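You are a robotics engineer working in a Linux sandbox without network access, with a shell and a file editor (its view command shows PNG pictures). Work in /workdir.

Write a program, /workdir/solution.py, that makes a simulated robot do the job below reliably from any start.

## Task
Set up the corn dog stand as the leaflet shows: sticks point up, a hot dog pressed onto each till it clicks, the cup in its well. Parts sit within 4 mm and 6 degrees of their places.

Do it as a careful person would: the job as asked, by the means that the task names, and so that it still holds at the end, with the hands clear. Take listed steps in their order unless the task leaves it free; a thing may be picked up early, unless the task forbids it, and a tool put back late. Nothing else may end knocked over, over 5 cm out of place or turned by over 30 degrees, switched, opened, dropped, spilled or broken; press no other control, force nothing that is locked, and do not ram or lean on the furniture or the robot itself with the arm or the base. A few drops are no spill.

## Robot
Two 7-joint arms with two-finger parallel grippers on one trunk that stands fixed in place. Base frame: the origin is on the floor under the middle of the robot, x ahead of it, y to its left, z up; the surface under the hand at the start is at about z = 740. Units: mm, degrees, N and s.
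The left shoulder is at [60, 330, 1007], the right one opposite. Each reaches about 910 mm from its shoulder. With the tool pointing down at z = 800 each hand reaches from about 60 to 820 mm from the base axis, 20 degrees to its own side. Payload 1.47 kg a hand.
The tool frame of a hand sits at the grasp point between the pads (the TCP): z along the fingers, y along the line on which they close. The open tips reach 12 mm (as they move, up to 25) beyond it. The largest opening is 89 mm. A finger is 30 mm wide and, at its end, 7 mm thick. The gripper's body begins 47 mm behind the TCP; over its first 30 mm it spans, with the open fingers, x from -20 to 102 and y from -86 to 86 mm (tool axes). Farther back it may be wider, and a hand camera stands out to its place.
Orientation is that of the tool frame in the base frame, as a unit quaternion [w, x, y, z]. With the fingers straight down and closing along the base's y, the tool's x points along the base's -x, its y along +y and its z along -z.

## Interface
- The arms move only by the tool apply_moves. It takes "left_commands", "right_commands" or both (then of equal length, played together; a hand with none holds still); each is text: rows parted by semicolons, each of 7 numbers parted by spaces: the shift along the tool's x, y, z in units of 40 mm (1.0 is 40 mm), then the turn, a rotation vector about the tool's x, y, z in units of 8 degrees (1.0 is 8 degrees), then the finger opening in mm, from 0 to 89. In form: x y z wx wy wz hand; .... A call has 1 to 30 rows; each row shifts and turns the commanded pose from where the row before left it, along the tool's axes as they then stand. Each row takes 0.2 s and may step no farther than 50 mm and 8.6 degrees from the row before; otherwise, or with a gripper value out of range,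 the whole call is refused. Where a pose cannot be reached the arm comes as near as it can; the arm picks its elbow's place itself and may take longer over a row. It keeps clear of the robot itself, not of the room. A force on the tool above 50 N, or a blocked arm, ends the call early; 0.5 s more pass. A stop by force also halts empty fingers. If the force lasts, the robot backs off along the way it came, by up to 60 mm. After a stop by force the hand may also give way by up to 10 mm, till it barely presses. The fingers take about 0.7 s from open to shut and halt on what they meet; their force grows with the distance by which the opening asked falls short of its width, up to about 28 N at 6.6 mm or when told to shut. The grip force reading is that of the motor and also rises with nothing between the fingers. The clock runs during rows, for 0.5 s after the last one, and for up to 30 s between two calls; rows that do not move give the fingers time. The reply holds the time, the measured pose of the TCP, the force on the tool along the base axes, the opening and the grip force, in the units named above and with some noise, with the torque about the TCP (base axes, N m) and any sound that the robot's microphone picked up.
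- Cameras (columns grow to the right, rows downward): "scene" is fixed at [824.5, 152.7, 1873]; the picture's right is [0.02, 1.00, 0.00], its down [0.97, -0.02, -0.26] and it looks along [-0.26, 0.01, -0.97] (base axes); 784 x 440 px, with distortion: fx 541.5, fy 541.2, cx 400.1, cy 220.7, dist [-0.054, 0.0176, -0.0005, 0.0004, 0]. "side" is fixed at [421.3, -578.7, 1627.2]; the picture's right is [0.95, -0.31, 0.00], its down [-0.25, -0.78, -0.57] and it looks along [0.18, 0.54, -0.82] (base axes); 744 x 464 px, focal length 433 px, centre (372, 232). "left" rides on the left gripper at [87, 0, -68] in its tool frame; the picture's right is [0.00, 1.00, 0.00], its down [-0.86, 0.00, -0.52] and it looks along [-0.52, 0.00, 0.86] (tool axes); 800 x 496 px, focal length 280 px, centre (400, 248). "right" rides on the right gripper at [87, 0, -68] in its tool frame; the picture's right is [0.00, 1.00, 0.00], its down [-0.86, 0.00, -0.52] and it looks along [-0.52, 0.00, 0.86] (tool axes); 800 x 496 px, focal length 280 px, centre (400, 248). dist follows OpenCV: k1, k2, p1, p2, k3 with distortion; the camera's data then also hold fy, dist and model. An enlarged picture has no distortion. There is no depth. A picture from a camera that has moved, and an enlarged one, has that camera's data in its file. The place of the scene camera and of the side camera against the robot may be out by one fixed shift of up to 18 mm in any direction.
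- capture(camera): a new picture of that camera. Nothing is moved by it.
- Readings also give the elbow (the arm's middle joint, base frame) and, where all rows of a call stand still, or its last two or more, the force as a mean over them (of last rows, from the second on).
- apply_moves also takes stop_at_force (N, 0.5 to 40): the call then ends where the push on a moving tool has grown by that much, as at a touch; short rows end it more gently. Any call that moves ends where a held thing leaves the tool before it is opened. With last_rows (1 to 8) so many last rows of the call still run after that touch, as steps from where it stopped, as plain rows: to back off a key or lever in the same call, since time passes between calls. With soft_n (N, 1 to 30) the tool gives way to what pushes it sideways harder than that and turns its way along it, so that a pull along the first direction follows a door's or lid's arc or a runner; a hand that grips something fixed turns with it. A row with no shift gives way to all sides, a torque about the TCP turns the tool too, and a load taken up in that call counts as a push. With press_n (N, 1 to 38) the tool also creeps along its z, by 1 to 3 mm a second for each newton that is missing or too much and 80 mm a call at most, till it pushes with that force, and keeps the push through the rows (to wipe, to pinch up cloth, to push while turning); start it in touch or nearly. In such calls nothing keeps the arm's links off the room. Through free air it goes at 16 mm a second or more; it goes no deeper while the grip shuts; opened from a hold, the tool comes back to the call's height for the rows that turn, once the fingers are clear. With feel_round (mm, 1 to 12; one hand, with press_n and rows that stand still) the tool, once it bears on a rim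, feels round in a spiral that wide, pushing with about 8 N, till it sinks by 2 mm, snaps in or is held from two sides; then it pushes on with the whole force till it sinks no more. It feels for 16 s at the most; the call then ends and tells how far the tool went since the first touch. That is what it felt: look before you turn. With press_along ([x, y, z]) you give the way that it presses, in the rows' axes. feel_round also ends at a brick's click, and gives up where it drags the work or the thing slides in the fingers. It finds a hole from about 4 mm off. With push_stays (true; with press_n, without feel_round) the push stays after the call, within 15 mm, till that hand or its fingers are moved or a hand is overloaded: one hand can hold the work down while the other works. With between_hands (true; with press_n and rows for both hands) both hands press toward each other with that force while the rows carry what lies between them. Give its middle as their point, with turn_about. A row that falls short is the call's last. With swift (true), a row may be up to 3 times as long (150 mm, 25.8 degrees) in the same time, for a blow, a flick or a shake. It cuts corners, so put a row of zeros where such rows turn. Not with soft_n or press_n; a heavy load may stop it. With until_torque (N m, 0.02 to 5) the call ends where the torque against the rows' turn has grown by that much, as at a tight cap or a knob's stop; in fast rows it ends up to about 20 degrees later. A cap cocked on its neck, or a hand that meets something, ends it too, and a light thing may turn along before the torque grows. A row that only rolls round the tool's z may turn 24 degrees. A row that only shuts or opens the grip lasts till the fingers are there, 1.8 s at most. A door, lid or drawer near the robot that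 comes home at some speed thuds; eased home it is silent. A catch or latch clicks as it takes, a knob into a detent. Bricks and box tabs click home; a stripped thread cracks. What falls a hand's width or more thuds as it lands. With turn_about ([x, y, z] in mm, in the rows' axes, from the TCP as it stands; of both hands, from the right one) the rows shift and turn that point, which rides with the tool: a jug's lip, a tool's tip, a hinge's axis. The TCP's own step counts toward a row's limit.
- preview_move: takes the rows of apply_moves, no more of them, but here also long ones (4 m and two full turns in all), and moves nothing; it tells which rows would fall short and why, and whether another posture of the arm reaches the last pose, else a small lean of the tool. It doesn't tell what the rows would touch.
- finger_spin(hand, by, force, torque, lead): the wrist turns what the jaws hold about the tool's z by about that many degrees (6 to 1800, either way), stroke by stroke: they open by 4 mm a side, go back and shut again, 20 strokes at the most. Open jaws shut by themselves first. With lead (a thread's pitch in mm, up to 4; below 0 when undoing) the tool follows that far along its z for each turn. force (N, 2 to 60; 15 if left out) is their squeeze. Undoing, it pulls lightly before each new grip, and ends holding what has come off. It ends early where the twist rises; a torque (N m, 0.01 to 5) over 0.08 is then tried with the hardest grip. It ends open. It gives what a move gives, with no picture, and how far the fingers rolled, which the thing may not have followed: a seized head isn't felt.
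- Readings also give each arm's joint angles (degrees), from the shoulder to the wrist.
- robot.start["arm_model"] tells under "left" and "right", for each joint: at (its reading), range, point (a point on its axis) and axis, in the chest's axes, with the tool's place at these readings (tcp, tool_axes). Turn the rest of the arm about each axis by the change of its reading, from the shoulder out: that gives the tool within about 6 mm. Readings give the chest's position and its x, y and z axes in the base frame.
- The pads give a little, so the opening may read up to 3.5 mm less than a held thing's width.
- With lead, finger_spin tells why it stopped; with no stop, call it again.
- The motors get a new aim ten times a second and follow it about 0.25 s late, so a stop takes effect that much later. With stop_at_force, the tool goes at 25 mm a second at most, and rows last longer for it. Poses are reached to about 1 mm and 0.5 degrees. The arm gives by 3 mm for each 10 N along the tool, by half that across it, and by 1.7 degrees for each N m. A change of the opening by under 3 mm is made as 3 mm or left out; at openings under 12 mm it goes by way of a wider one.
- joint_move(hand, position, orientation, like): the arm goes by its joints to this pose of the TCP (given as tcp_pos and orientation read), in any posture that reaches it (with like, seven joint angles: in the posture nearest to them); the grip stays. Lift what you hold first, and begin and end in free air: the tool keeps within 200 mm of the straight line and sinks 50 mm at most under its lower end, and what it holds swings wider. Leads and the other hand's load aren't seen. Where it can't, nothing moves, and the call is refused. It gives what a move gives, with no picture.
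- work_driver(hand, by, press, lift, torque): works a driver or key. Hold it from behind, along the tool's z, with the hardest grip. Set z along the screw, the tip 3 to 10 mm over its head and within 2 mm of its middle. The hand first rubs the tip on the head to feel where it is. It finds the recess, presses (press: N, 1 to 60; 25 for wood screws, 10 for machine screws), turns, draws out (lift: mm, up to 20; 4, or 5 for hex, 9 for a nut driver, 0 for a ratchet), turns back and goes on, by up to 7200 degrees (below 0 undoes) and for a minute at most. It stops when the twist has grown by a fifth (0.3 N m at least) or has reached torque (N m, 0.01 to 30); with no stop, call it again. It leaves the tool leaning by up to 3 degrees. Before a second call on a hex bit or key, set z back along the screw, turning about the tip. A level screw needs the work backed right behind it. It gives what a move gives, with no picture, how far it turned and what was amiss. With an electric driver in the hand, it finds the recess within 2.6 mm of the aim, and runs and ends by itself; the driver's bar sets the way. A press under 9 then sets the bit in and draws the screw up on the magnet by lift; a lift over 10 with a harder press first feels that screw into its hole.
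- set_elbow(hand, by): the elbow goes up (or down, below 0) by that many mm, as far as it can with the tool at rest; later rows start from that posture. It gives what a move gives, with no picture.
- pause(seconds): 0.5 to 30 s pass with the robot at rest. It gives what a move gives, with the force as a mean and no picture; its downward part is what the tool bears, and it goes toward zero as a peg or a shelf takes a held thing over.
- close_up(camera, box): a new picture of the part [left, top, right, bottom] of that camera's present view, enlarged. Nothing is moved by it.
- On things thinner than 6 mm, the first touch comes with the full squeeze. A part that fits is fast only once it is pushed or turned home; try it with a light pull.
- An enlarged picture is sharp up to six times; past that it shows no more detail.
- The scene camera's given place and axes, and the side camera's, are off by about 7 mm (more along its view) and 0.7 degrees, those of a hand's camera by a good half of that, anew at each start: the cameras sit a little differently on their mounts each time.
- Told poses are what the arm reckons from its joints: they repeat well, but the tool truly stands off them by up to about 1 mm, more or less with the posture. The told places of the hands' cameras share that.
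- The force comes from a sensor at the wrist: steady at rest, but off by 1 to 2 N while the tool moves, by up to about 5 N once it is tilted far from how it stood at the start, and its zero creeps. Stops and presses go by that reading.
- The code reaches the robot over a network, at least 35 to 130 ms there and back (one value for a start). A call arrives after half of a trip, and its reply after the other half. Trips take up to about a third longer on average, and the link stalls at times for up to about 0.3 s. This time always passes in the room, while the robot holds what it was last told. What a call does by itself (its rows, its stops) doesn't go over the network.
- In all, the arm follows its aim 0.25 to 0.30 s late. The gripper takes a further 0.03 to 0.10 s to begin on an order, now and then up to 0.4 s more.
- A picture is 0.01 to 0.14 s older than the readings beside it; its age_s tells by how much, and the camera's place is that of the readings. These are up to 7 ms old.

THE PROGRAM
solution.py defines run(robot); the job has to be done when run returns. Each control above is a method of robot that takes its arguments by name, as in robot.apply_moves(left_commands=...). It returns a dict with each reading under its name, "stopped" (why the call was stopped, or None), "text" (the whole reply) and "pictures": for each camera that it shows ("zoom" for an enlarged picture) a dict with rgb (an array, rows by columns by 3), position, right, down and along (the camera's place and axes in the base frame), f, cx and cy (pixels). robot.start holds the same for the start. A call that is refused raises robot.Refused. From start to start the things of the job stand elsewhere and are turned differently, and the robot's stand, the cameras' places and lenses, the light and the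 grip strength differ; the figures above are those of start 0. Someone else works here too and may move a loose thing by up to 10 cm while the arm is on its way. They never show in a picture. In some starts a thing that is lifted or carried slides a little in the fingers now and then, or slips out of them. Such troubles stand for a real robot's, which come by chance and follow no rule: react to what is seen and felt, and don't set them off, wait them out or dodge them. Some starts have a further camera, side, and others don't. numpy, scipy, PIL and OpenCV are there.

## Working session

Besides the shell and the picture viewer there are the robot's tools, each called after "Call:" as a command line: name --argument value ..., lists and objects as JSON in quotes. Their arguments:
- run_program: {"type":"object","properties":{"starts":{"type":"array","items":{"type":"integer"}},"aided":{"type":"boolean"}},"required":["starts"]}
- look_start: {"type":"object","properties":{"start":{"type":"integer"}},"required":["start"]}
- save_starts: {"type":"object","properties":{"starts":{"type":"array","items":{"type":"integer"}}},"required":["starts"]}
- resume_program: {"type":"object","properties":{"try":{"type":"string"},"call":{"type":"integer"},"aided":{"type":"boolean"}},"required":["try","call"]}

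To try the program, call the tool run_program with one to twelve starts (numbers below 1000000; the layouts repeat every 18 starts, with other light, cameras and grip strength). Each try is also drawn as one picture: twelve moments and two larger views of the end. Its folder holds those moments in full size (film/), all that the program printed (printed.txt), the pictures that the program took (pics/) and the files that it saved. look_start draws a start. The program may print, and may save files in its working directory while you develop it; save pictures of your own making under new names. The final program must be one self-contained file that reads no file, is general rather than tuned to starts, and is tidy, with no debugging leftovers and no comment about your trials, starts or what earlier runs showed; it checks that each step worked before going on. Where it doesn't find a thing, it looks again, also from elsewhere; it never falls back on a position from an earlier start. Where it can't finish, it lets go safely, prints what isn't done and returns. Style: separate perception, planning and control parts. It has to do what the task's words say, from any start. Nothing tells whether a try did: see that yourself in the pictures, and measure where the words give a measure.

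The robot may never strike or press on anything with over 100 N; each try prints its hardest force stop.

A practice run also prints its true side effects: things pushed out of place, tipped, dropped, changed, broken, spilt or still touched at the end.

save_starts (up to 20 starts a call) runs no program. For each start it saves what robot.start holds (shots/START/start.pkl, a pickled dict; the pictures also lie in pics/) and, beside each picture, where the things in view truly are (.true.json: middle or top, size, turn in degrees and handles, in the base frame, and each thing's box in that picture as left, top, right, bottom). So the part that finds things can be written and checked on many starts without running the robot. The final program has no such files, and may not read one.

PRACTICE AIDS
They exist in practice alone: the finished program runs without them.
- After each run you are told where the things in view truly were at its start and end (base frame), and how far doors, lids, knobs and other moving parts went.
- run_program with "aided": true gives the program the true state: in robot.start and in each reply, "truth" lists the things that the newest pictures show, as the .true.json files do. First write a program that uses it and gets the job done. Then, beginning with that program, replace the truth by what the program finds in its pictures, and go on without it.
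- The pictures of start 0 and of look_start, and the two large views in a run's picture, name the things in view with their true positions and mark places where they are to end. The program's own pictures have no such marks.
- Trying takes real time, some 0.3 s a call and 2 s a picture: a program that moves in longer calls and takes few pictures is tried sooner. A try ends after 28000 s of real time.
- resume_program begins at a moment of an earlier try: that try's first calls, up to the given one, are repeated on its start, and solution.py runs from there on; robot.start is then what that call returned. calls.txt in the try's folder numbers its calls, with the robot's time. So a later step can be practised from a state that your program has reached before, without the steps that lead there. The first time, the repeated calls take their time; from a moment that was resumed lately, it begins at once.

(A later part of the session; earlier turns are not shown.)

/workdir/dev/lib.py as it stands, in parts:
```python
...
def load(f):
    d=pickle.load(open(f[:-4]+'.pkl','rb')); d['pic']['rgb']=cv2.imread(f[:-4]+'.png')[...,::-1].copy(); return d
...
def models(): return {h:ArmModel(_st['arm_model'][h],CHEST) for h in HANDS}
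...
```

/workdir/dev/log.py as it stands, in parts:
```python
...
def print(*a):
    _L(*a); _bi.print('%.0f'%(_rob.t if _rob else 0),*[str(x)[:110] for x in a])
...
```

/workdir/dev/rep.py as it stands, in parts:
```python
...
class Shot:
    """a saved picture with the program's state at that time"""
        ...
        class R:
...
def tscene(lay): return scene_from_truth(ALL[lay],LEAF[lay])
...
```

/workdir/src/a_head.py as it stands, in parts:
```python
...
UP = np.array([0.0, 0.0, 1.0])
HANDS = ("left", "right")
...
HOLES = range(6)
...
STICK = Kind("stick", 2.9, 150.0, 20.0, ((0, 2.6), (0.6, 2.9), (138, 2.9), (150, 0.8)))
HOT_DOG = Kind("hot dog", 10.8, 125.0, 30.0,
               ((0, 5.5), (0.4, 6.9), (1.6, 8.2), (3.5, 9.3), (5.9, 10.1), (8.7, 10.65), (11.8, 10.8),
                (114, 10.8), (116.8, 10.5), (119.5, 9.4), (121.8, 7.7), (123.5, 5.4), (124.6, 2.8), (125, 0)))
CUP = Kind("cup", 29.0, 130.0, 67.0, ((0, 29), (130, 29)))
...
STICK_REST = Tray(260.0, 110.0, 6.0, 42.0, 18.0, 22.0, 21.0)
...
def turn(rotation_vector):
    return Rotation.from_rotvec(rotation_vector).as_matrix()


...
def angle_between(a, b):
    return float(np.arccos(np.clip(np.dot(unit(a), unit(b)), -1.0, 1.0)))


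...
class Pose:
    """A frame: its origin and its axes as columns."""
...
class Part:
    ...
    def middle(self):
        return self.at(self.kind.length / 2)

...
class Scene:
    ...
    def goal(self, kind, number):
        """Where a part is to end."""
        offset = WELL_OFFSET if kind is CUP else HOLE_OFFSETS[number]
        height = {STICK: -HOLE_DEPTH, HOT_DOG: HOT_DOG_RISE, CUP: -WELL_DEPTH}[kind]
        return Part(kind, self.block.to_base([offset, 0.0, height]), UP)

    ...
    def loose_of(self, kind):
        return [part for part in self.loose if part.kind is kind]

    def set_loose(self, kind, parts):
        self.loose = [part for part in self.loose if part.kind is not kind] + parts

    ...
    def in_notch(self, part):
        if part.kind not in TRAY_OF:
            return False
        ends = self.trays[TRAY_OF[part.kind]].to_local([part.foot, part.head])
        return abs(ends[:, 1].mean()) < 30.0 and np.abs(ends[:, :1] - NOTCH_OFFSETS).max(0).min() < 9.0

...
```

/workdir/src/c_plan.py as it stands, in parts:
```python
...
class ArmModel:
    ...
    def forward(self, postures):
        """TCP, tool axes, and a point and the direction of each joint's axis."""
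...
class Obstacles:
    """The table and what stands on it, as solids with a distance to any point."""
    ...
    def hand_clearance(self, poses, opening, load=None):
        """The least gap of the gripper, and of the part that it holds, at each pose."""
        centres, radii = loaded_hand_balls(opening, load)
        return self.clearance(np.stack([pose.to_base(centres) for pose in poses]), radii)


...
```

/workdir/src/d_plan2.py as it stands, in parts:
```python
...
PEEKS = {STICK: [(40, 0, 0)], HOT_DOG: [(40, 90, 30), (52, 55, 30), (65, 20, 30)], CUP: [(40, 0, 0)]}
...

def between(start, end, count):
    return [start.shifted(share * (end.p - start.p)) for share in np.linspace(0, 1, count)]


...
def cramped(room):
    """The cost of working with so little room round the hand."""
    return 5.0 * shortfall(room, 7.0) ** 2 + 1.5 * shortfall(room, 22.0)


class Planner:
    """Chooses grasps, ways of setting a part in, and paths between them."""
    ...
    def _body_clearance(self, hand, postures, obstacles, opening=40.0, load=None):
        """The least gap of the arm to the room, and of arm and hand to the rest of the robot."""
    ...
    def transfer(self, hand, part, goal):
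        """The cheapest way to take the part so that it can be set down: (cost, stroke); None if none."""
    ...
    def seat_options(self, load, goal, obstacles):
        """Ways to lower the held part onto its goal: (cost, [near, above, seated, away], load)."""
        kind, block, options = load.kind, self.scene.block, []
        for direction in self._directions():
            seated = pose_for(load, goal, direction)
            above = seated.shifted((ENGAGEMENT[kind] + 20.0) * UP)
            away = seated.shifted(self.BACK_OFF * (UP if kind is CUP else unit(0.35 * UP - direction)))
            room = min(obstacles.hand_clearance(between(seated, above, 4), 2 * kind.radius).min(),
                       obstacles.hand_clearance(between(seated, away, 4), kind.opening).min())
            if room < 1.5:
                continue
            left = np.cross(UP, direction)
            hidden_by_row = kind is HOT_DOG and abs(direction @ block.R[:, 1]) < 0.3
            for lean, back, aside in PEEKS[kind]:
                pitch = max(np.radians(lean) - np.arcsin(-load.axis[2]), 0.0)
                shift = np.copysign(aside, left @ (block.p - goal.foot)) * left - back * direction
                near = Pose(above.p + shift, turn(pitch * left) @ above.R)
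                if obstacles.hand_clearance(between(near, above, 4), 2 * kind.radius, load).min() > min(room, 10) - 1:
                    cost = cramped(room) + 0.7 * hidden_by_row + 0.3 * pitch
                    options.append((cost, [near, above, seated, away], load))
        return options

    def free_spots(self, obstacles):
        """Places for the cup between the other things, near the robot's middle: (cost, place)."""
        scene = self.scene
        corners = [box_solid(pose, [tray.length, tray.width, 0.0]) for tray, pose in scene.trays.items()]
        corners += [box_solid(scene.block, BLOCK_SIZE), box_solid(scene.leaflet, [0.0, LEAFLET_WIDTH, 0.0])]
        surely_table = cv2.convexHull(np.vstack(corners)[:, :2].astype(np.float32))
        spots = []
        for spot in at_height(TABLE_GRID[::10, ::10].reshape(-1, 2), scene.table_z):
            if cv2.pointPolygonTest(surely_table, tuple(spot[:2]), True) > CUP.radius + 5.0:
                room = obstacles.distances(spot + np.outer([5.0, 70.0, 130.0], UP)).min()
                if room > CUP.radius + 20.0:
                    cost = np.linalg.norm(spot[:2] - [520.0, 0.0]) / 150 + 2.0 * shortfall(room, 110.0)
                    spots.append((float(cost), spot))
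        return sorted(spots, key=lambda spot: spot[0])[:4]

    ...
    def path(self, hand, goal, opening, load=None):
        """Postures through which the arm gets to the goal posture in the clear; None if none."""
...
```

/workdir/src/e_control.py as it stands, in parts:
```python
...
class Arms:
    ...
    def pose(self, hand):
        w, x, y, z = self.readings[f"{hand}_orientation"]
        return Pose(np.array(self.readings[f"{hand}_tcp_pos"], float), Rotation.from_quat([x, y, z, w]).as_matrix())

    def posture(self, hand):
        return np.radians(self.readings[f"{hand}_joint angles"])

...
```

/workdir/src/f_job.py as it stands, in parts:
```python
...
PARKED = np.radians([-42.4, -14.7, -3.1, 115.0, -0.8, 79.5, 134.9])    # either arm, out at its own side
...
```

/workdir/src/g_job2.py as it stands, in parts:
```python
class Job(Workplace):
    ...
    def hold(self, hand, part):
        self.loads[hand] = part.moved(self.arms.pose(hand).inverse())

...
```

```bash
cd /workdir && cat src/b_see.py; cat dev/rep.py dev/truth.py
```

```text
# ======================================================================================
# Perception: pictures, outlines fitted to their edges, and the search for things
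# ======================================================================================

def told_pose(picture):
    """Where the camera is said to be: axes right, down, along."""
    axes = np.column_stack([picture["right"], picture["down"], picture["along"]])
    return Pose(np.array(picture["position"], float), Rotation.from_matrix(axes).as_matrix())


class View:
    """A picture with the pinhole camera that took it."""

    def __init__(self, picture, pose):
        self.pose = pose
        self.focal = np.array([picture["f"], picture.get("fy", picture["f"])], float)
        self.centre = np.array([picture["cx"], picture["cy"]], float) - 0.5
        rgb = np.ascontiguousarray(picture["rgb"])
        if np.any(picture.get("dist", 0)):
            lens = np.diag([*self.focal, 1.0])
            lens[:2, 2] = self.centre
            rgb = cv2.undistort(rgb, lens, np.array(picture["dist"], float))
        self.rgb = rgb.astype(np.float32)
        self.open = np.zeros(rgb.shape[:2], np.float32)     # 1 where nothing of the robot is in the way
        self.open[3:-3, 3:-3] = 1.0
        self.blockers = ()

    def project(self, points):
        local = self.pose.to_local(points)
        return self.centre + self.focal * local[..., :2] / np.maximum(local[..., 2:], 1e-3)

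    def sees(self, points):
        seen = sample(self.open, self.project(points)) > 0.99
        for part in self.blockers:
            seen &= ~part.hides(self.pose.p, points)
        return seen

    def posed(self, pose):
        """This view, as taken from that pose."""
        view = copy.copy(self)
        view.pose = pose
        return view

    def among(self, parts):
        """This view, with these parts hiding what lies behind them."""
        view = copy.copy(self)
        view.blockers = parts
        return view

    def without(self, *solids):
        """This view with what lies behind these solids, each given by points round it, left out."""
        view = copy.copy(self)
        view.open = self.open.copy()
        for points in solids:
            if self.pose.to_local(points)[:, 2].min() > 2.0:
                hull = cv2.convexHull(np.rint(self.project(points).clip(-1e4, 1e4)).astype(np.int32))
                cv2.fillConvexPoly(view.open, hull, 0.0)
        return view


def ball_solids(centres, radii):
    directions = unit([d for d in itertools.product((-1, 0, 1), repeat=3) if any(d)])
    return centres[:, None] + 1.04 * radii[:, None, None] * directions


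def part_solid(part, margin):
    ring = (part.kind.radius + margin) * circle(12) @ axes_from(part.axis, [0.6, 0.8, 0.1])[:, :2].T
    return np.vstack([part.at(-margin) + ring, part.at(part.kind.length + margin) + ring])


def box_solid(pose, size):
    return pose.to_base(np.array(list(itertools.product((-0.5, 0.5), repeat=3))) * size)


def leaflet_solid(leaflet, margin):
    return box_solid(leaflet_face(leaflet), [1.0, LEAFLET_WIDTH + 2 * margin, LEAFLET_SLANT + 2 * margin])


def sample(image, pixels):
    """Bilinear values of an image at pixels of any shape; 0 outside it."""
    flat = np.asarray(pixels, np.float32).reshape(-1, 2).clip(-1e4, 1e4)
    count = len(flat)
    grid = np.resize(flat, (count // 4096 + 1, min(count + 1, 4096), 2))
    values = cv2.remap(image, grid, None, cv2.INTER_LINEAR)
    return values.reshape(-1, *image.shape[2:])[:count].reshape(np.shape(pixels)[:-1] + image.shape[2:])


def circle(count):
    angles = np.linspace(0.0, 2 * np.pi, count, endpoint=False)
    return np.column_stack([np.cos(angles), np.sin(angles)])


# ---- outlines: what the edges of a thing look like from an eye ------------------------

@dataclass
class Outline:
    """Points on visible edges, the edges' directions there, and which of the points show."""
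    points: np.ndarray
    tangents: np.ndarray
    shown: np.ndarray

    @staticmethod
    def join(*outlines):
        return Outline(np.vstack([o.points for o in outlines]), np.vstack([o.tangents for o in outlines]),
                       np.concatenate([o.shown for o in outlines]))

    def moved(self, pose):
        return Outline(pose.to_base(self.points), self.tangents @ pose.R.T, self.shown)


def straight_edges(corners, spacing):
    edges = []
    for start, end in zip(corners, corners[1:]):
        points = np.linspace(start, end, int(np.linalg.norm(end - start) / spacing))[1:-1]
        edges.append(Outline(points, np.tile(unit(end - start), (len(points), 1)), np.ones(len(points), bool)))
    return Outline.join(*edges)


def rectangle_outline(length, width, z):
    corners = np.array([[1, 1, 0], [-1, 1, 0], [-1, -1, 0], [1, -1, 0], [1, 1, 0]])
    return straight_edges(corners * [length / 2, width / 2, 0] + z * UP, 5.0)


def finger_outline(opening):
    """The silhouette of the open fingertips for the hand's own camera, in the tool frame."""
    corners = np.array([[-14.5, 0, -28], [-14.5, 0, -1.5], [14.5, 0, -1.4], [14.5, 7.8, -1.2], [14.5, 7.8, -16]])
    corners += [0.0, opening / 2, finger_reach(opening)]
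    return Outline.join(*(straight_edges(corners * [1, side, 1], 1.3) for side in (1, -1)))


def ring_outline(centre, radius, count):
    spokes = np.column_stack([circle(count), np.zeros(count)])
    return Outline(centre + radius * spokes, np.cross(UP, spokes), np.ones(count, bool))


def block_outline(block, eye, holes):
    """The edges of the block's top, of its well and of these holes."""
    eye = block.to_local(eye)
    edges = [rectangle_outline(*BLOCK_SIZE[:2], 0.0)]
    for offset, radius, count in [(WELL_OFFSET, WELL_RADIUS, 36), *((HOLE_OFFSETS[n], HOLE_RADIUS, 12) for n in holes)]:
        mouth = np.array([offset, 0.0, 0.0])
        throat = ring_outline(mouth - CHAMFER * UP, radius, count)
        exits = throat.points + (eye - throat.points) * CHAMFER / (eye[2] + CHAMFER)
        throat.shown = np.linalg.norm(exits - mouth, axis=1) < radius + CHAMFER - 0.3
        edges.append(throat)
    return Outline.join(*edges).moved(block)


def tray_outline(tray, pose, with_rails):
    """The edges of the tray's plate, and those of its rails."""
    rail = rectangle_outline(tray.length, RAIL_WIDTH, tray.rail_floor)
    rails = [rail.moved(flat_pose(0.0, way * tray.rail_offset, 0.0, 0.0)) for way in (1, -1) if with_rails]
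    return Outline.join(rectangle_outline(tray.length, tray.width, tray.plate), *rails).moved(pose)


def side_outline(part, eye, distances):
    """Both sides of a part, at these distances from its foot."""
    offset = eye - part.foot
    toward = offset - part.axis * (offset @ part.axis)
    cosine = min(part.kind.radius / np.linalg.norm(toward), 1.0)
    toward, side = cosine * unit(toward), np.sqrt(1 - cosine ** 2) * unit(np.cross(part.axis, toward))
    radii = part.girth * part.kind.radius_at(distances)[:, None]
    points = np.vstack([part.at(distances) + radii * (toward + way * side) for way in (1, -1)])
    return Outline(points, np.tile(part.axis, (len(points), 1)), np.ones(len(points), bool))


def end_outline(part, eye, way, count=11):
    """The silhouette round the part's foot (way -1) or head (way 1)."""
    ray = unit((part.head if way > 0 else part.foot) - eye)
    side = unit(np.cross(part.axis, ray))
    angles = np.linspace(-1.15, 1.15, count)[:, None]
    normals = way * np.cos(angles) * np.cross(ray, side) + np.sin(angles) * side
    along = normals @ part.axis
    spokes = normals - along[:, None] * part.axis
    across = np.maximum(np.linalg.norm(spokes, axis=1), 1e-6)
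    distances, radii = (np.array(part.kind.profile) * [1.0, part.girth]).T
    outermost = np.argmax(np.outer(along, distances) + np.outer(across, radii), 1)
    points = part.at(distances[outermost]) + spokes * (radii[outermost] / across)[:, None]
    return Outline(points, np.cross(normals, ray), np.ones(count, bool))


# ---- fitting an outline to the edges in pictures --------------------------------------

EDGE_CONTRAST = 2.0        # grey levels per pixel that count as an edge


def in_picture(view, outline):
    """The outline's pixels, its normals there, and which of its points can be seen."""
    pixels = view.project(outline.points)
    planes = np.cross(outline.tangents, outline.points - view.pose.p) @ view.pose.R
    return pixels, unit(planes[:, :2] + 1e-9), outline.shown & view.sees(outline.points)


def nearest_edges(view, pixels, normals, reach):
    """Along each normal, how far off the best edge within reach lies, and its contrast."""
    offsets = np.arange(-reach - 2.5, reach + 2.6, 0.5)
    lines = pixels[:, None] + offsets[:, None] * normals[:, None]
    beside = (normals[:, ::-1] * [1, -1])[:, None]
    colours = sum(sample(view.rgb, lines + step * beside) for step in (-1.0, 0.0, 1.0)) / 3
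    slope = 2 * np.sqrt((ndimage.gaussian_filter1d(colours, 1.6, 1, order=1) ** 2).mean(2))
    before, here, after = slope[:, 4:-6], slope[:, 5:-5], slope[:, 6:-4]
    offsets = offsets[5:-5]
    merit = here * np.exp(-(offsets / reach) ** 2) * ((here > before) & (here >= after))
    best = np.arange(len(pixels)), merit.argmax(1)
    bend = np.minimum(before - 2 * here + after, -1e-6)[best]
    offset = offsets[best[1]] + np.clip(0.25 * (before - after)[best] / bend, -0.25, 0.25)
    return offset, here[best] * (merit[best] > 0)


@dataclass
class Fit:
    values: np.ndarray
    seen: np.ndarray        # for each view and each point of the outline: could it be seen
    matched: np.ndarray     # and does an edge run through it

    def support(self, which=slice(None)):
        return self.matched[:, which].sum() / max(self.seen[:, which].sum(), 1)

    def merit(self):
        return 2 * self.matched.sum() - self.seen.sum()


def fit_outline(views, outline_of, spread, reaches, start=None):
    """The values for which outline_of(values, view) runs along the pictures' edges.

    The values are expected to be 0 give or take spread; edges are sought within each reach (pixels)
    in turn.
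    """
    spread = np.asarray(spread, float)
    values = np.zeros(len(spread)) if start is None else np.array(start, float)

    def pixels_at(trial):
        return np.vstack([view.project(outline_of(trial, view).points) for view in views])

    for reach in reaches:
        found = []
        for view in views:
            pixels, normals, seen = in_picture(view, outline_of(values, view))
            found.append((pixels, normals, seen, *nearest_edges(view, pixels, normals, reach)))
        pixels, normals, seen, offsets, contrast = (np.concatenate(column) for column in zip(*found))
        steps = np.diag(spread * 1e-3)
        slopes = np.column_stack([((pixels_at(values + step) - pixels) * normals).sum(1) for step in steps]) * 1e3
        trust = seen * np.clip(contrast / EDGE_CONTRAST - 0.5, 0.0, 1.0)
        change, misfit = np.zeros(len(spread)), offsets
        for tolerance in np.geomspace(reach, max(0.5, reach / 6), 6):
            weights = trust / (1 + (misfit / tolerance) ** 2) ** 2
            normal = slopes.T @ (weights[:, None] * slopes) + np.eye(len(spread))
            change = np.linalg.solve(normal, slopes.T @ (weights * offsets) - values / spread)
            misfit = offsets - slopes @ change
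        values = values + change * spread
    slack = 1.0 if len(views) == 1 else 1.5      # views from different postures agree a little less
    matched = seen & (contrast > EDGE_CONTRAST) & (np.abs(misfit) < slack)
    return Fit(values, seen.reshape(len(views), -1), matched.reshape(len(views), -1))


def nudge(values):
    """The small motion with this shift and this rotation vector."""
    return Pose(np.asarray(values[:3], float), turn(values[3:6]))


def slid(pose, values):
    """The level pose shifted along its own x, y and z and turned about its z."""
    return pose @ flat_pose(*values[:4])
import pickle,glob,json,sys,time,os
os.chdir('/workdir')
for f in sorted(glob.glob('src/*.py'))+['dev/truth.py','dev/all.py']: exec(compile(open(f).read(),f,'exec'))
np.set_printoptions(precision=1,suppress=True,linewidth=190)
KINDS={k.name:k for k in (STICK,HOT_DOG,CUP)}
def unplain(x):
    if isinstance(x,tuple) and x and isinstance(x[0],str) and x[0]=='Pose': return Pose(x[1],x[2])
    if isinstance(x,tuple) and x and isinstance(x[0],str) and x[0]=='Part': return Part(KINDS[x[1]],*x[2:])
    if isinstance(x,dict): return {({260.0:STICK_REST,270.0:RIBBED_BOARD}.get(k,k) if isinstance(k,float) else k):unplain(v) for k,v in x.items()}
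    if isinstance(x,list): return [unplain(v) for v in x]
    return x
_models={}
class Shot:
    """a saved picture with the program's state at that time"""
    def __init__(s,run,n,mounts=None):
        s.f=n if isinstance(n,str) else glob.glob(f'runs/{run}*/%03d_*.pkl'%n)[0]; s.f=s.f[:-4]
        d=s.d=pickle.load(open(s.f+'.pkl','rb')); d['pic']['rgb']=cv2.imread(s.f+'.png')[...,::-1].copy()
        s.camera=d['camera']; s.truth=d['truth']; sc=unplain(d['scene']); sc['stand']={(KINDS[k],n):v for (k,n),v in sc['stand'].items()} if 'stand' in sc else {**{(STICK,n):v for n,v in sc['sticks'].items()},**{(HOT_DOG,n):v for n,v in sc['hot_dogs'].items()}}; s.scene=Scene(**{k:v for k,v in sc.items() if k in Scene.__dataclass_fields__}); s.loads=unplain(d['loads'])
        class R:
            start=d['last']
            def capture(_,camera): return {'pictures':{camera:d['pic']}}
        a=s.arms=Arms.__new__(Arms); a.robot=R(); a.readings=dict(d["last"]); a.clicks=0
        key=repr(d['last']['chest position'])
        if key not in _models:
            chest=Pose(np.array(d['last']["chest position"], float), np.array(d['last']["chest axes"], float).T)
            _models[key]={h:ArmModel(d['last']['arm_model'][h],chest) for h in HANDS}
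        a.models=_models[key]
        c=s.cameras=Cameras.__new__(Cameras); c.robot=R(); c.arms=a; c.fixed=unplain(d['fixed']); c.mounts=mounts or unplain(d['mounts']); c.calibrated=set(HANDS) if mounts else d['calibrated']
        s.view=c.look(s.camera); s.tool=a.pose(s.camera) if s.camera in HANDS else None
        s.lay=int(s.f.split('start')[1].split('/')[0])%18
    def true(s,name): return [t for t in s.truth or [] if name in t['name']]
    def held(s,h=None):
        h=h or next(iter(s.loads)); return s.loads[h].moved(s.arms.pose(h))
def files(run,tag=''): return sorted(glob.glob(f'runs/{run}*/[0-9][0-9][0-9]_{tag}*.pkl'))
def tscene(lay): return scene_from_truth(ALL[lay],LEAF[lay])
def draw(view,outs,name=None,scale=2,fit=None,crop=None):
    im=view.rgb*(0.55+0.45*view.open[...,None]); im=cv2.resize(im.astype(np.uint8),None,fx=scale,fy=scale,interpolation=cv2.INTER_CUBIC)
    for o in outs:
        p,n,s=in_picture(view,o)
        for i,(a,b) in enumerate(zip(p,s)):
            if abs(a).max()<5000: cv2.circle(im,tuple(int(round(((x+.5)*scale-.5)*16)) for x in a),16,(0,255,0) if b and (fit is None or fit[i]) else (255,0,255) if b else (0,0,255),-1,cv2.LINE_AA,4)
    if crop is not None: im=im[max(crop[1],0)*scale:crop[3]*scale,max(crop[0],0)*scale:crop[2]*scale]
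    if name: cv2.imwrite(name,im[...,::-1])
    return im
def around(view,pts,m=25):
    p=view.project(pts); return [int(p[:,0].min()-m),int(p[:,1].min()-m),int(p[:,0].max()+m),int(p[:,1].max()+m)]
def sheet(ims,name='/tmp/m.png',W=1800):
    rows=[];row=[];w=0
    for im in ims:
        if w+im.shape[1]>W and row: rows.append(row);row=[];w=0
        row.append(im[:,:W]); w+=im.shape[1]+4
    rows.append(row); H=sum(max(i.shape[0] for i in r)+4 for r in rows); out=np.zeros((H,W,3),np.uint8); y=0
    for r in rows:
        x=0
        for im in r: out[y:y+im.shape[0],x:x+im.shape[1]]=im; x+=im.shape[1]+4
        y+=max(i.shape[0] for i in r)+4
    cv2.imwrite(name,out[...,::-1])
def recal(run,verbose=False):
    """mounts of an old run, calibrated anew"""
    out={}
    for h in HANDS:
        S=[s for s in (Shot(run,f) for f in files(run,'calibrate')) if s.camera==h][:4]
        m0=S[0].cameras.mounts[h]; m,sup=calibrate_on_fingers([s.view for s in S],m0,np.mean([s.arms.width(h) for s in S]))
        vs=[s.view.posed(s.tool@m) for s in S]; B=tscene(S[0].lay).block
        for hs in (10,0.02):
            m2,b,sup2=calibrate_on_block(vs,m,B,hs)
            if verbose: d=m0.inverse()@m2; print(run,h,'%.2f %.2f'%(sup,sup2),d.p,np.round(Rotation.from_matrix(d.R).as_rotvec()*57.3,2).tolist(),b.p-B.p)
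        out[h]=m2
    return out
def mounts_of(run): return {h:Pose(*v) for h,v in pickle.load(open('/tmp/mounts.pkl','rb'))[run].items()}
def scene_from_truth(things, leaf=None):
    sc=Scene()
    groups={'pointed stick':[], 'hot dog':[]}
    for t in things:
        c=np.array(t['centre'],float)
        if t['name']=='skewer block': sc.block=flat_pose(c[0],c[1],776,np.radians(t['yaw']))
        elif t['name']=='dipping cup': sc.loose.append(Part(CUP,c-UP*65,UP))
        elif t['name'] in groups and not any(np.allclose(c,o) for o in groups[t['name']]): groups[t['name']].append(c)
    for n,kind in (('pointed stick',STICK),('hot dog',HOT_DOG)):
        P=np.array(sorted(groups[n],key=lambda c:c[0])); d=unit(P[-1]-P[0]); m=P.mean(0)
        sc.trays[TRAY_OF[kind]]=flat_pose(m[0],m[1],740,bearing(d)); u=np.cross(d,UP)
        for c in P:
            c[2]=740+TRAY_OF[kind].part_height
            sc.loose.append(Part(kind,c-u*kind.length/2,u))
    if leaf is not None:
        a,b=np.array(leaf,float); m=(a+b)/2; d=b-a; n=np.array([d[1],-d[0]]); n*=np.sign(n[0]); sc.leaflet=flat_pose(m[0],m[1],740,bearing(n))
    return sc
LEAF={0:[(851,121),(855,-314)],1:[(884,196),(910,-232)],2:[(769,-201),(730,217)],3:[(757,129),(781,-294)],4:[(882,202),(881,-211)],5:[(750,235),(783,-173)],6:[(875,231),(888,-190)],7:[(870,213),(859,-216)],8:[(694,399),(778,-17)],9:[(863,39),(884,-382)],10:[(729,-135),(763,286)],11:[(742,230),(795,-175)],12:[(762,-197),(744,231)],13:[(781,-114),(751,308)],14:[(894,121),(894,-307)],15:[(926,-170),(908,253)],16:[(801,-141),(755,284)],17:[(794,138),(798,-289)]}
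def shot_truth(s):
    import json,glob
    th=[]
    for f in glob.glob(f'/workdir/shots/{s}/pics/*.true.json'): th+=json.load(open(f))['things']
    return th
```

```bash
cd /workdir && python - <<'E'
import re
p='src/d_plan2.py'; s=open(p).read()
old=s[s.index("            left = np.cross(UP, direction)\n            hidden_by_row"):s.index("    def free_spots")]
new='''            left = np.cross(UP, direction)
            hidden_by_row = kind is HOT_DOG and abs(direction @ block.R[:, 1]) < 0.3
            for lean, back, aside in PEEKS[kind]:
                pitch = max(np.radians(lean) - lean_of(load), 0.0)
                shift = np.copysign(aside, left @ (block.p - goal.foot)) * left - back * direction
                near = Pose(above.p + shift, turn(pitch * left) @ above.R)
                way_in = obstacles.hand_clearance(between(above, near, 4), 2 * kind.radius, load)
                if way_in.min() > min(room, 10.0, way_in[0]) - 1.0:
                    cost = cramped(room) + 0.7 * hidden_by_row + 0.3 * pitch
                    options.append((cost, [near, above, seated, away], load))
        return options

'''
s=s.replace(old,new)
s=s.replace('''def between(start, end, count):''','''def lean_of(load):
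    """How far the fingers lean toward the foot of the part that they hold."""
    return angle_between(load.axis, UP) - np.pi / 2


def between(start, end, count):''')
open(p,'w').write(s)
E
grep -n "def between" -A3 src/d_plan2.py; cat /tmp/pt.py; grep -n "REFUSED" runs/015_start26/log.txt | head -20; sed -n 1,5p dev/all.py | cut -c1-300
```

```text
52:def between(start, end, count):
53-    return [start.shifted(share * (end.p - start.p)) for share in np.linspace(0, 1, count)]
54-
55-
exec(open('/workdir/dev/rep.py').read())
s=Shot('013_start1',2); M=s.arms.models
for lay in map(int,sys.argv[1:]):
    sc=tscene(lay); Q={h:PARKED for h in HANDS}; pl=Planner(sc,M,Q.get); t0=time.time(); o=[]
    sc.set_loose(STICK,[]); sc.stand={(STICK,k):sc.goal(STICK,k) for k in HOLES}
    sh=M['right'].points[0]
    for n in sorted(HOLES,key=lambda n:-np.linalg.norm(sc.goal(STICK,n).foot-sh)):
        part=min(sc.loose_of(HOT_DOG),key=lambda p:p.middle[0]); b=pl.transfer('right',part,sc.goal(HOT_DOG,n))
        o.append('%.1f@%.0f'%(b[0],np.degrees(np.arcsin(-b[1].load.axis[2]))) if b else 'NONE'); sc.loose.remove(part); sc.stand[HOT_DOG,n]=sc.goal(HOT_DOG,n)
    o.append('|')
    for plan in (pl.regrip,pl.top_press):
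        for n in HOLES:
            st=plan('right',sc.stand[HOT_DOG,n]) ; o.append('%.1f'%st.cost if st else 'L' if plan('left',sc.stand[HOT_DOG,n]) else 'NONE')
        o.append('|')
    print(lay,*o,'%.0f'%(time.time()-t0),flush=True)
123:  REFUSED it found no way there; nothing moved
125:  REFUSED it found no way there; nothing moved
127:  REFUSED it found no way there; nothing moved
129:  REFUSED it found no way there; nothing moved
140:  REFUSED it found no way there; nothing moved
142:  REFUSED it found no way there; nothing moved
144:  REFUSED it found no way there; nothing moved
146:  REFUSED it found no way there; nothing moved
157:  REFUSED it found no way there; nothing moved
159:  REFUSED it found no way there; nothing moved
161:  REFUSED it found no way there; nothing moved
163:  REFUSED it found no way there; nothing moved
174:  REFUSED it found no way there; nothing moved
176:  REFUSED it found no way there; nothing moved
178:  REFUSED it found no way there; nothing moved
180:  REFUSED it found no way there; nothing moved
191:  REFUSED it found no way there; nothing moved
193:  REFUSED it found no way there; nothing moved
195:  REFUSED it found no way there; nothing moved
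197:  REFUSED it found no way there; nothing moved
ALL= {0: [{'name': 'skewer block', 'centre': [615.0, 90.0, 758.0], 'yaw': -15.0}, {'name': 'pointed stick', 'centre': [577.0, 349.0, 761.0], 'yaw': 170.0}, {'name': 'pointed stick', 'centre': [619.0, 342.0, 761.0], 'yaw': 170.0}, {'name': 'pointed stick', 'centre': [661.0, 334.0, 761.0], 'yaw': 170.
BLK= {0: [615.0, 90.0], 1: [721.0, 38.0], 2: [531.0, -86.0], 3: [469.0, -47.0], 4: [652.0, 105.0], 5: [547.0, 85.0], 6: [507.0, -48.0], 7: [609.0, 57.0], 8: [518.0, 67.0], 9: [620.0, -51.0], 10: [495.0, 134.0], 11: [504.0, -53.0], 12: [496.0, 46.0], 13: [531.0, 1.0], 14: [593.0, -104.0], 15: [616.0,
```

```bash
cd /workdir && sed -n 100,145p runs/015_start26/log.txt | cut -c1-170; cat > /tmp/pc.py <<'E'
exec(open('/workdir/dev/rep.py').read())
s=Shot('013_start1',2); M=s.arms.models
for lay in map(int,sys.argv[1:]):
    sc=tscene(lay); Q={h:PARKED for h in HANDS}; pl=Planner(sc,M,Q.get); t0=time.time(); o=[]
    sc.set_loose(STICK,[]);sc.set_loose(HOT_DOG,[]); sc.stand={(K,k):sc.goal(K,k) for k in HOLES for K in (STICK,HOT_DOG)}
    part=sc.loose_of(CUP)[0]
    for h in HANDS:
        t1=time.time();b=pl.transfer(h,part,sc.goal(CUP,0))
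        o.append(h+(' %.1f@%.0f'%(b[0],np.degrees(lean_of(b[1].load))) if b else ' NONE')+' (%.0fs)'%(time.time()-t1))
    print(lay,part.foot,sc.goal(CUP,0).foot,*o,flush=True)
E
export OMP_NUM_THREADS=1; (python /tmp/pc.py 0 1 2 3 4 5 6 7 8 > /tmp/o1 2>&1 & python /tmp/pc.py 9 10 11 12 13 14 15 16 17 > /tmp/o2 2>&1; wait); cat /tmp/o1 /tmp/o2
```

```text
   37   78.1 J stray_rod<examine_rods l [325.8 532.6 896.9] F [-0.2  0.1  0.4] w 88.8 0.0  
   38        PIC 015_stray_rod left
   39   81.5 J stray_rod<examine_rods l [374.9 417.2 890.1] F [0.2 0.1 0.1] w 88.8 0.1  
   40        PIC 016_stray_rod left
        . measure_stray stick mid [365.5 457.5 760.8] ax [-29. -49.   0.] g0.98 err [-0.5  0.5 -0.2] tilt 90 147/148 22/22 22/22 v[-0.1  0.5  4.1 -0.9  0.1 -1.8] (1.6s)
        . foot_evidence 2.33 66/74 3/11 11/11 v[-0.4  0.   0.6  0.   0.  -1.9] 
        . foot_evidence 2.17 64/74 2/11 11/11 v[-0.4 -0.   3.3  0.2 -0.   0.2] 
        . measure_lying stick mid [365.5 457.4 760.6] ax [-29. -49.  -0.] g0.98 err [-0.5  0.4 -0.4] tilt 90 72/74 11/11 11/11 v[-0.4 -0.   0.1  0.  -0.  -2.1] 
   41   88.5 J park<get_bearings    l [ 340.7  620.7 1071.9] F [0.4 0.1 0.2] w 88.8 0.0  
   42        PIC 017_get_bearings scene
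        . find_block [522.9  75.6 776. ] -93.1  
        . calibrate_fixed_camera [ 584.  -156.  1800.7] 41.2  
   43        PIC 018_get_bearings side
        . find_block [514.8  76.9 776. ] -93.0  
        . calibrate_fixed_camera [ -44.6 -811.1 2222.9] -29.9  
   44        PIC 019_overviews scene
        . find_leaflet [738. 178. 740.] 9.0  
        . find_block [519.  67. 776.] -93.0  
        . find_tray [452. 416. 740.] 150.0  
        . find_tray [ 588. -260.  740.] 18.0  
== CHOOSE stick left [365.5 457.4 760.6] direct True cost 1.0 lean 40 foot [65.1 -0.  74.7] (0.4s)
   45   92.3 fingers<take           l [ 340.8  620.6 1071.8] F [0.2 0.1 0.2] w 19.6 0.0  
   46   94.6 J take<fetch           l [558.4 443.1 910.7] F [0.3 0.2 0.6] w 19.6 0.1  
  REFUSED it found no way there; nothing moved
   47   96.2 J take<fetch           l [493.  418.8 841.3] F [0.7 0.4 0.6] w 19.6 0.0  
  REFUSED it found no way there; nothing moved
   48   97.4 J take<fetch           l [428.9 424.  827. ] F [0.4 0.6 0.3] w 19.6 0.0  
  REFUSED it found no way there; nothing moved
   49   98.5 J take<fetch           l [392.2 429.9 827.9] F [0.5 0.3 0.7] w 19.6 0.0  
  REFUSED it found no way there; nothing moved
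Setback: the left arm can't go that way (it found no way there; nothing moved).
   50  100.8 J park<overviews       l [556.3 448.  922.6] F [0.4 0.2 0.5] w 19.6 0.1  
   51  103.0 J park<overviews       l [ 340.3  621.3 1071.9] F [0.1 0.  0.3] w 19.6 0.2  
   52        PIC 020_overviews scene
        . find_leaflet [738. 178. 740.] 9.0  
        . find_block [519.1  66.9 776. ] -93.0  
        . find_tray [452. 416. 740.] 150.0  
        . find_tray [ 588. -260.  740.] 18.0  
== CHOOSE stick left [365.5 457.4 760.6] direct True cost 1.0 lean 40 foot [65.1 -0.  74.7] (0.4s)
   53  107.0 J take<fetch           l [558.  444.5 911.1] F [0.3 0.3 0.3] w 19.6 0.0  
  REFUSED it found no way there; nothing moved
   54  108.6 J take<fetch           l [492.5 420.7 840.8] F [0.2 0.3 0.8] w 19.6 0.2  
  REFUSED it found no way there; nothing moved
   55  109.8 J take<fetch           l [428.4 425.7 825.9] F [0.3 0.5 0.3] w 19.6 0.0  
  REFUSED it found no way there; nothing moved
   56  110.9 J take<fetch           l [391.1 431.4 826.9] F [0.5 0.2 0.4] w 19.6 0.0  
0 [ 485. -142.  740.] [747.3  54.5 752. ] left 6.3@30 (3s) right 3.2@50 (3s)
1 [ 511. -111.  740.] [761.1 -93.  752. ] left NONE (3s) right 0.5@60 (0s)
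2 [ 705. -294.  740.] [668.  -83.6 752. ] left NONE (0s) right 1.3@60 (1s)
3 [667. -65. 740.] [ 398.4 -164.4  752. ] left 0.7@60 (0s) right 0.2@60 (0s)
4 [767. -48. 740.] [788.9 109.8 752. ] left 6.3@30 (1s) right NONE (1s)
5 [627. -75. 740.] [411.  101.7 752. ] left 0.5@60 (0s) right 0.4@60 (0s)
6 [716. -59. 740.] [ 523.7 -184.   752. ] left 2.2@60 (1s) right 0.2@60 (0s)
7 [673. -94. 740.] [745.7  47.4 752. ] left 4.6@50 (2s) right 4.9@30 (2s)
8 [372. -84. 740.] [510.8 -69.8 752. ] left 0.5@60 (0s) right 0.1@60 (0s)
9 [ 795. -381.  740.] [734.9  23.6 752. ] left NONE (0s) right NONE (2s)
10 [ 701. -282.  740.] [628.5 103.2 752. ] left NONE (0s) right 1.3@60 (1s)
11 [656. -39. 740.] [548.6  76.5 752. ] left 0.2@60 (0s) right 1.1@70 (1s)
12 [688.  74. 740.] [576.5 156.8 752. ] left 0.1@60 (0s) right 3.8@50 (2s)
13 [ 777. -210.  740.] [ 495.5 -131.3  752. ] left NONE (0s) right 0.2@60 (0s)
14 [ 857. -226.  740.] [ 595.4 -241.   752. ] left NONE (0s) right 1.1@50 (1s)
15 [805.  73. 740.] [671.7 128.2 752. ] left 0.6@60 (1s) right NONE (0s)
16 [712.  91. 740.] [608.8 221.9 752. ] left 1.1@60 (1s) right 8.8@10 (1s)
17 [ 591. -187.  740.] [ 443.9 -255.7  752. ] left 2.1@60 (1s) right 0.1@60 (0s)
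```

```bash
cd /workdir && cat > /tmp/a.py <<'E'
exec(open('/workdir/dev/rep.py').read())
s=Shot('015_start26',19)
Q={h:s.arms.posture(h) for h in HANDS}; pl=Planner(s.scene,s.arms.models,Q.get)
part=[p for p in s.scene.loose_of(STICK) if abs(p.middle[0]-365.5)<2][0]
c,st=pl.transfer('left',part,s.scene.goal(STICK,0))
print(np.degrees(st.posture),st.poses[0].p,st.poses[0].R.round(2).tolist())
M=s.arms.models['left']
print(np.degrees(M.low),np.degrees(M.high))
_,ax,pts,d=M.forward(st.posture); print(pts[0])
print(pl._body_clearance('left',st.posture[None],Obstacles(s.scene)))
for q in pl.path('left',st.posture,20.): print(np.degrees(q),M.pose(q).p)
print(s.scene.trays[STICK_REST].p,[p.middle for p in s.scene.loose_of(STICK)],[s.scene.in_notch(p) for p in s.scene.loose_of(STICK)])
E
python /tmp/a.py; sed -n 60,100p runs/015_start26/log.txt | cut -c1-170; ls runs/015_start26 | grep -v "pkl\|png"; grep -c REFUSED runs/01[345]*/log.txt
```

```text
   24        PIC 009_calibrate left
   25   51.8 J calibrate<get_bearings l [ 622.3  -86.7 1021.4] F [-0.1  0.1  0.2] w 88.8 0.0  
   26   54.7 J calibrate<get_bearings l [523.  147.5 931.4] F [-0.1 -0.2  0.4] w 88.8 0.1  
   27        PIC 010_calibrate left
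   28   57.6 J calibrate<get_bearings l [ 778.5  142.8 1106.2] F [0.4 0.3 0.5] w 88.8 0.0  
   29   60.1 J calibrate<get_bearings l [570.4  84.  942.4] F [ 0.1 -0.2  0. ] w 88.8 0.1  
   30        PIC 011_calibrate left
   31   64.1 J calibrate<get_bearings l [504.4  70.5 951. ] F [0.1 0.1 0.3] w 88.8 0.1  
   32        PIC 012_calibrate left
        . calibrate_on_fingers [ 85.3  -0.1 -69. ] 90.0 | 0.97  
        . find_block None  
        . calibrate_on_block [ 85.1   0.  -69.3] 90.0 | [517.9  67.4 775.9] -92.8 | 0.99  
        . calibrate_on_block [ 85.1   0.  -69.3] 90.0 | [517.9  67.4 776. ] 87.2 | 0.68  
        . calibrate_on_block [ 85.1   0.  -69.3] 90.0 | [517.9  67.4 776. ] -92.8 | 0.99  
   33   67.6 J rods_on_tray<examine_rods l [433.1 372.  886. ] F [0.3 0.3 0.2] w 88.8 0.1  
   34        PIC 013_rods_on_tray left
        . find_tray [458. 404. 740.] 147.0  
        . measure_tray [457.4 402.4 740. ] 148.9  
        . measure_lying None 72/74 8/11 0/11 v[ -0.   -0.1 -19.9  -0.9  -0.   -1.1] 
        . measure_lying stick mid [441.2 415.8 761. ] ax [-29. -49.   0.] g0.99 err [ 1.2  2.8 -0. ] tilt 90 70/74 2/11 10/11 v[-0.   0.1 25.4 -0.9  0.  -1.1] 
        . foot_evidence 2.17 69/74 3/11 11/11 v[-0.1 -0.  -2.4  0.  -0.  -0.7] 
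        . measure_lying stick mid [439.6 413.  760.7] ax [-29. -49.   0.] g0.98 err [-0.4 -0.  -0.3] tilt 90 74/74 11/11 11/11 v[-0.3  0.   3.3 -0.   0.  -0.9] 
        . measure_lying stick mid [482.1 399.9 760.9] ax [30. 49. -0.] g0.98 err [ 6.1  8.9 -0.1] tilt 90 71/74 9/11 1/11 v[ -0.1   0.  -17.    3.   -0.   -1.7] 
        . foot_evidence -2.50 74/74 11/11 11/11 v[-0.3 -0.1 10.6  0.  -0.  -1.2] 
        . measure_lying stick mid [476.7 390.8 760.6] ax [-29. -49.   0.] g0.97 err [ 0.7 -0.2 -0.4] tilt 90 74/74 11/11 11/11 v[-0.3 -0.1 10.6  0.  -0.  -1.2] 
        . measure_lying stick mid [514.  369.2 760.8] ax [30. 49.  0.] g0.98 err [ 1.   0.2 -0.2] tilt 90 68/74 2/11 11/11 v[-0.2 -0.3 -1.8 -1.   0.  -2.1] 
        . foot_evidence -2.67 74/74 11/11 11/11 v[-0.4 -0.2  0.6  0.  -0.  -1.9] 
        . measure_lying stick mid [513.9 368.6 760.4] ax [-30. -49.  -0.] g0.96 err [ 0.9 -0.4 -0.6] tilt 90 74/74 11/11 11/11 v[-0.4 -0.2  0.6  0.  -0.  -1.9] 
        . measure_lying None 72/74 8/11 0/11 v[ -0.    0.8 -17.9  -0.7  -0.   -0.9] 
        . measure_lying stick mid [403.6 436.8 761.1] ax [-29. -49.   0.] g0.99 err [0.6 1.8 0.1] tilt 90 73/74 6/11 8/11 v[ 0.1 -0.8 23.3 -0.8  0.  -0.8] 
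        . foot_evidence 2.33 69/74 2/11 11/11 v[-0.1 -0.  -1.2  0.1 -0.  -0.5] 
        . measure_lying stick mid [402.6 435.3 760.7] ax [-29. -49.   0.] g0.98 err [-0.4  0.3 -0.3] tilt 90 74/74 11/11 11/11 v[-0.4  0.1  1.9 -0.  -0.  -0.8] 
        . measure_lying None 64/74 9/11 0/11 v[ -0.   -0.6 -10.5  -0.8  -0.   -1.6] 
        . measure_lying None 62/74 0/11 6/11 v[-0.   0.7 13.6 -0.8  0.  -1.7] 
        . measure_lying stick mid [551.2 346.9 760.9] ax [30. 49. -0.] g0.98 err [ 1.2  0.9 -0.1] tilt 90 61/70 0/0 11/11 v[-0.1  0.2 -6.9  0.7 -0.  -2.5] 
        . foot_evidence -0.17 66/70 11/11 0/0 v[-0.1 -0.2  0.9  0.2  0.  -3.7] 
   35   75.1 J with_foot_first<rods_on_tray l [567.4 375.7 846.3] F [0.  0.1 0.3] w 88.8 0.0  
   36        PIC 014_with_foot_first left
        . foot_evidence -2.33 74/74 11/11 11/11 v[-0.2  0.6  0.4  0.3  0.  -0.2] 
        . measure_lying stick mid [550.9 346.  760.8] ax [-30. -49.   0.] g0.94 err [ 0.9  0.  -0.2] tilt 90 66/70 11/11 0/0 v[-0.1 -0.2  0.9  0.2  0.  -3.7] 
   37   78.1 J stray_rod<examine_rods l [325.8 532.6 896.9] F [-0.2  0.1  0.4] w 88.8 0.0  
calls.txt
film
log.txt
pics
printed.txt
solution.py
runs/015_start18/log.txt:0
runs/015_start21/log.txt:0
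runs/015_start22/log.txt:1
runs/015_start25/log.txt:0
runs/015_start26/log.txt:24
runs/015_start27/log.txt:0
runs/015_start29/log.txt:0
runs/015_start31/log.txt:1
runs/015_start32/log.txt:2
runs/015_start33/log.txt:0
runs/015_start34/log.txt:1
runs/015_start35/log.txt:1Traceback (most recent call last):
  File "/tmp/a.py", line 5, in <module>
    c,st=pl.transfer('left',part,s.scene.goal(STICK,0))
    ^^^^
TypeError: cannot unpack non-iterable NoneType object
```

```bash
cd /workdir && sed -i "s/s.scene.goal(STICK,0))/s.scene.goal(STICK,5))/; s/^Q={h/s.scene.doubt=0;Q={h/" /tmp/a.py && python /tmp/a.py; grep -B2 -A2 REFUSED runs/015_start{22,31,32,34,35}/log.txt | cut -c1-140; sed -n 46,50p runs/015_start26/calls.txt | cut -c1-400
```

```text
[-48.8  11.9  71.1 163.5  92.9 -50.6 -18.5] [353.7 437.8 836. ] [[0.39, 0.86, 0.33], [0.66, -0.51, 0.55], [0.64, 0.0, -0.77]]
[-175. -116. -175.   -3. -175.  -95. -175.] [175. 118. 175. 181. 175. 178. 175.]
[[  60.1  330.1 1006.7]
 [  60.1  330.1 1006.7]
 [  99.8  375.4 1293.4]
 [ 148.2  355.2 1289.9]
 [ 264.4  241.8  978.6]
 [ 264.4  241.8  978.6]
 [ 304.2  355.1  950.7]]
[49.4]
[-46.1  -1.5  34.4 139.4  46.1  14.3  58.3] [558.5 443.5 911. ]
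[-48.8  11.9  71.1 163.5  92.9 -50.6 -18.5] [353.7 437.8 836. ]
[457.4 402.4 740. ] [array([439.6, 413. , 760.7]), array([476.7, 390.8, 760.6]), array([513.9, 368.6, 760.4]), array([402.6, 435.3, 760.7]), array([550.9, 346. , 760.8]), array([365.5, 457.4, 760.6])] [np.True_, np.True_, np.True_, np.True_, np.True_, np.True_]
runs/015_start22/log.txt-  159  262.4 take<fetch             r [ 486.2 -210.5  838. ] F [ 0.4 -1.6 -1.3] w 20.3 27.6  
runs/015_start22/log.txt-  160  264.4 J bring_near<set_in    r [ 697.  -155.7  954.1] F [ 0.3 -0.8 -1.7] w 20.3 27.9  
runs/015_start22/log.txt:  REFUSED it found no way there; nothing moved
runs/015_start22/log.txt-  161  265.6 J bring_near<set_in    r [ 754.7 -165.4 1010.4] F [ 0.  -0.4 -1.5] w 20.3 27.6  
runs/015_start22/log.txt-  162  266.8 J bring_near<set_in    r [ 774.6 -172.6 1040.4] F [ 0.  -0.3 -1.1] w 20.3 27.4  
--
runs/015_start31/log.txt-  178  285.9 J bring_near<set_in    r [ 439.1 -222.9  947.8] F [ 0.2 -0.8 -0.5] w 20.4 27.8  
runs/015_start31/log.txt-  179  287.4 J bring_near<set_in    r [ 441.3 -135.3 1017.6] F [ 0.2 -0.6 -0.9] w 20.4 28.0  
runs/015_start31/log.txt:  REFUSED it found no way there; nothing moved
runs/015_start31/log.txt-  180  288.7 J bring_near<set_in    r [ 491.3  -68.5 1011.2] F [ 0.  -0.5 -1.2] w 20.4 27.8  
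runs/015_start31/log.txt-  181  289.9 J bring_near<set_in    r [ 515.3   -2.8 1010.5] F [0.  0.4 1.5] w 20.4 27.8  
--
runs/015_start32/log.txt-  273  436.5 J bring_near<set_in    r [ 717.9 -525.   893.3] F [-0.1  0.4 -0.6] w 20.3 27.6  
runs/015_start32/log.txt-  274  437.9 J bring_near<set_in    r [ 751.9 -474.3 1004.9] F [-0.2  0.2 -0.7] w 20.3 28.1  
runs/015_start32/log.txt:  REFUSED it found no way there; nothing moved
runs/015_start32/log.txt-  275  439.1 J bring_near<set_in    r [ 738.  -400.  1040.6] F [ 0.1  0.5 -1. ] w 20.3 28.0  
runs/015_start32/log.txt-  276  440.3 J bring_near<set_in    r [ 689.8 -315.  1049.2] F [ 0.4  0.3 -1. ] w 20.3 27.4  
runs/015_start32/log.txt:  REFUSED it found no way there; nothing moved
runs/015_start32/log.txt-  277  441.4 J bring_near<set_in    r [ 609.5 -242.4 1032. ] F [ 0.1  0.2 -0.6] w 20.3 27.5  
runs/015_start32/log.txt-  278  442.5 J bring_near<set_in    r [ 503.  -197.4  999.9] F [ 0.3  0.2 -0.7] w 20.3 28.4  
--
runs/015_start34/log.txt-  259  420.4 J bring_near<set_in    r [ 705.7 -311.3  884.4] F [ 0.8  0.2 -0.3] w 20.3 28.1  
runs/015_start34/log.txt-  260  421.9 J bring_near<set_in    r [ 737.  -279.3  990.4] F [ 0.5  0.3 -0.4] w 20.3 27.4  
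runs/015_start34/log.txt:  REFUSED it found no way there; nothing moved
runs/015_start34/log.txt-  261  424.0 J bring_near<set_in    r [ 716.  -233.4 1027. ] F [ 1.   0.3 -0.4] w 20.3 28.0  
runs/015_start34/log.txt-  262  425.2 J bring_near<set_in    r [ 668.4 -182.7 1041.1] F [ 0.7  0.4 -0.4] w 20.3 27.8  
--
runs/015_start35/log.txt-  156  243.1 take<fetch             r [ 436.9 -415.9  835.5] F [-0.9  0.4 -1.1] w 20.5 24.8  
runs/015_start35/log.txt-  157  245.5 J bring_near<set_in    r [ 535.8 -132.  1028.1] F [-1.1  0.5 -0.6] w 20.5 25.2  
runs/015_start35/log.txt:  REFUSED it found no way there; nothing moved
runs/015_start35/log.txt-  158  246.8 J bring_near<set_in    r [ 528.9  -56.2 1053.3] F [-1.3  0.5 -0.6] w 20.5 24.9  
runs/015_start35/log.txt-  159  248.1 J bring_near<set_in    r [ 497.9   -8.8 1056.8] F [-1.3  0.7 -0.2] w 20.5 25.2  
46 94.6 s joint_move
47 96.2 s joint_move
48 97.4 s joint_move
49 98.5 s joint_move
50 100.8 s joint_move
```

```bash
cd /workdir && cat > /tmp/a.py <<'E'
import pickle,glob,numpy as np
np.set_printoptions(precision=1,suppress=True,linewidth=190)
Q=[]
for f in glob.glob('runs/01[2345]*/[0-9][0-9][0-9]_*.pkl'):
    d=pickle.load(open(f,'rb'))
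    if d['camera'] in('left','right'): Q.append(d['last'][d['camera']+'_joint angles'])
Q=np.array(Q); print(len(Q)); print(Q.min(0)); print(Q.max(0)); print(np.percentile(Q,[1,5,50,95,99],axis=0))
print(Q[np.argsort(-Q[:,3])[:25]])
E
python /tmp/a.py
```

```text
1543
[-123.9  -31.  -125.1   44.3 -157.9  -76.2 -163.4]
[139.3  71.  131.5 162.2 155.9 112.8 160.3]
[[ -79.9  -21.4  -69.6   52.1 -140.9  -63.9 -149.3]
 [ -53.9  -11.7  -28.2   63.2 -100.2  -34.5 -125.3]
 [  -0.7   32.    22.   103.6    1.2   54.1   55.5]
 [  49.4   54.1   68.7  144.5  109.1   88.1  147.6]
 [  71.8   62.1  101.3  155.4  143.4  101.1  154. ]]
[[-36.5  28.1  77.4 162.2  -4.  -30.6 143.4]
 [ -8.5 -29.5  14.7 160.2  71.2  59.9  59.3]
 [ -8.5 -29.5  14.7 160.2  71.2  59.9  59.3]
 [-22.4  -1.3  -1.3 160.1  79.2  79.5 118.8]
 [-26.7  -1.    3.2 160.   79.7  79.6 118.5]
 [ -8.3 -28.9  14.2 159.4  69.7  60.4  60.1]
 [-21.2  34.6  58.1 158.7  16.9 -61.5 146.5]
 [-46.1  27.8  72.5 158.4  -2.7 -30.6 145.3]
 [ 29.  -24.3  11.5 158.2 -81.9  25.  -70. ]
 [-25.   26.2  68.6 158.1   3.5 -35.1 148.4]
 [ 27.4 -15.1 -10.9 158.  -45.3 -22.9 -38.6]
 [-31.9  25.8  67.4 157.9   3.3 -35.4 147.9]
 [ -3.  -23.5  22.7 157.9  81.2  50.3  57.9]
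 [ 42.2 -24.5  13.1 157.9 -66.5  43.7 -63.5]
 [-30.1  42.5  46.8 155.9 -15.6 -62.  -33.4]
 [ 45.2 -20.7  -5.3 155.5 -86.4  31.8 -69. ]
 [-16.5 -12.7  -5.3 155.2  67.4  42.8  -8.7]
 [-14.1 -10.8  32.1 154.3 148.9  36.5 128.7]
 [-30.8  28.2  66.9 154.3  -5.3 -28.7 147.3]
 [-15.1 -10.7  33.3 154.  149.   36.4 129.3]
 [-21.3 -19.9  -4.5 153.7  35.1  38.8 -75.2]
 [-30.8  24.6  78.9 153.2   0.5 -23.5 147. ]
 [  1.  -17.5   0.4 153.1 -33.7  37.8  87. ]
 [-16.   26.5  61.7 153.    3.  -33.6 148.2]
 [ 34.3 -19.6 -36.7 152.6 -47.2  23.9  39.3]]
```

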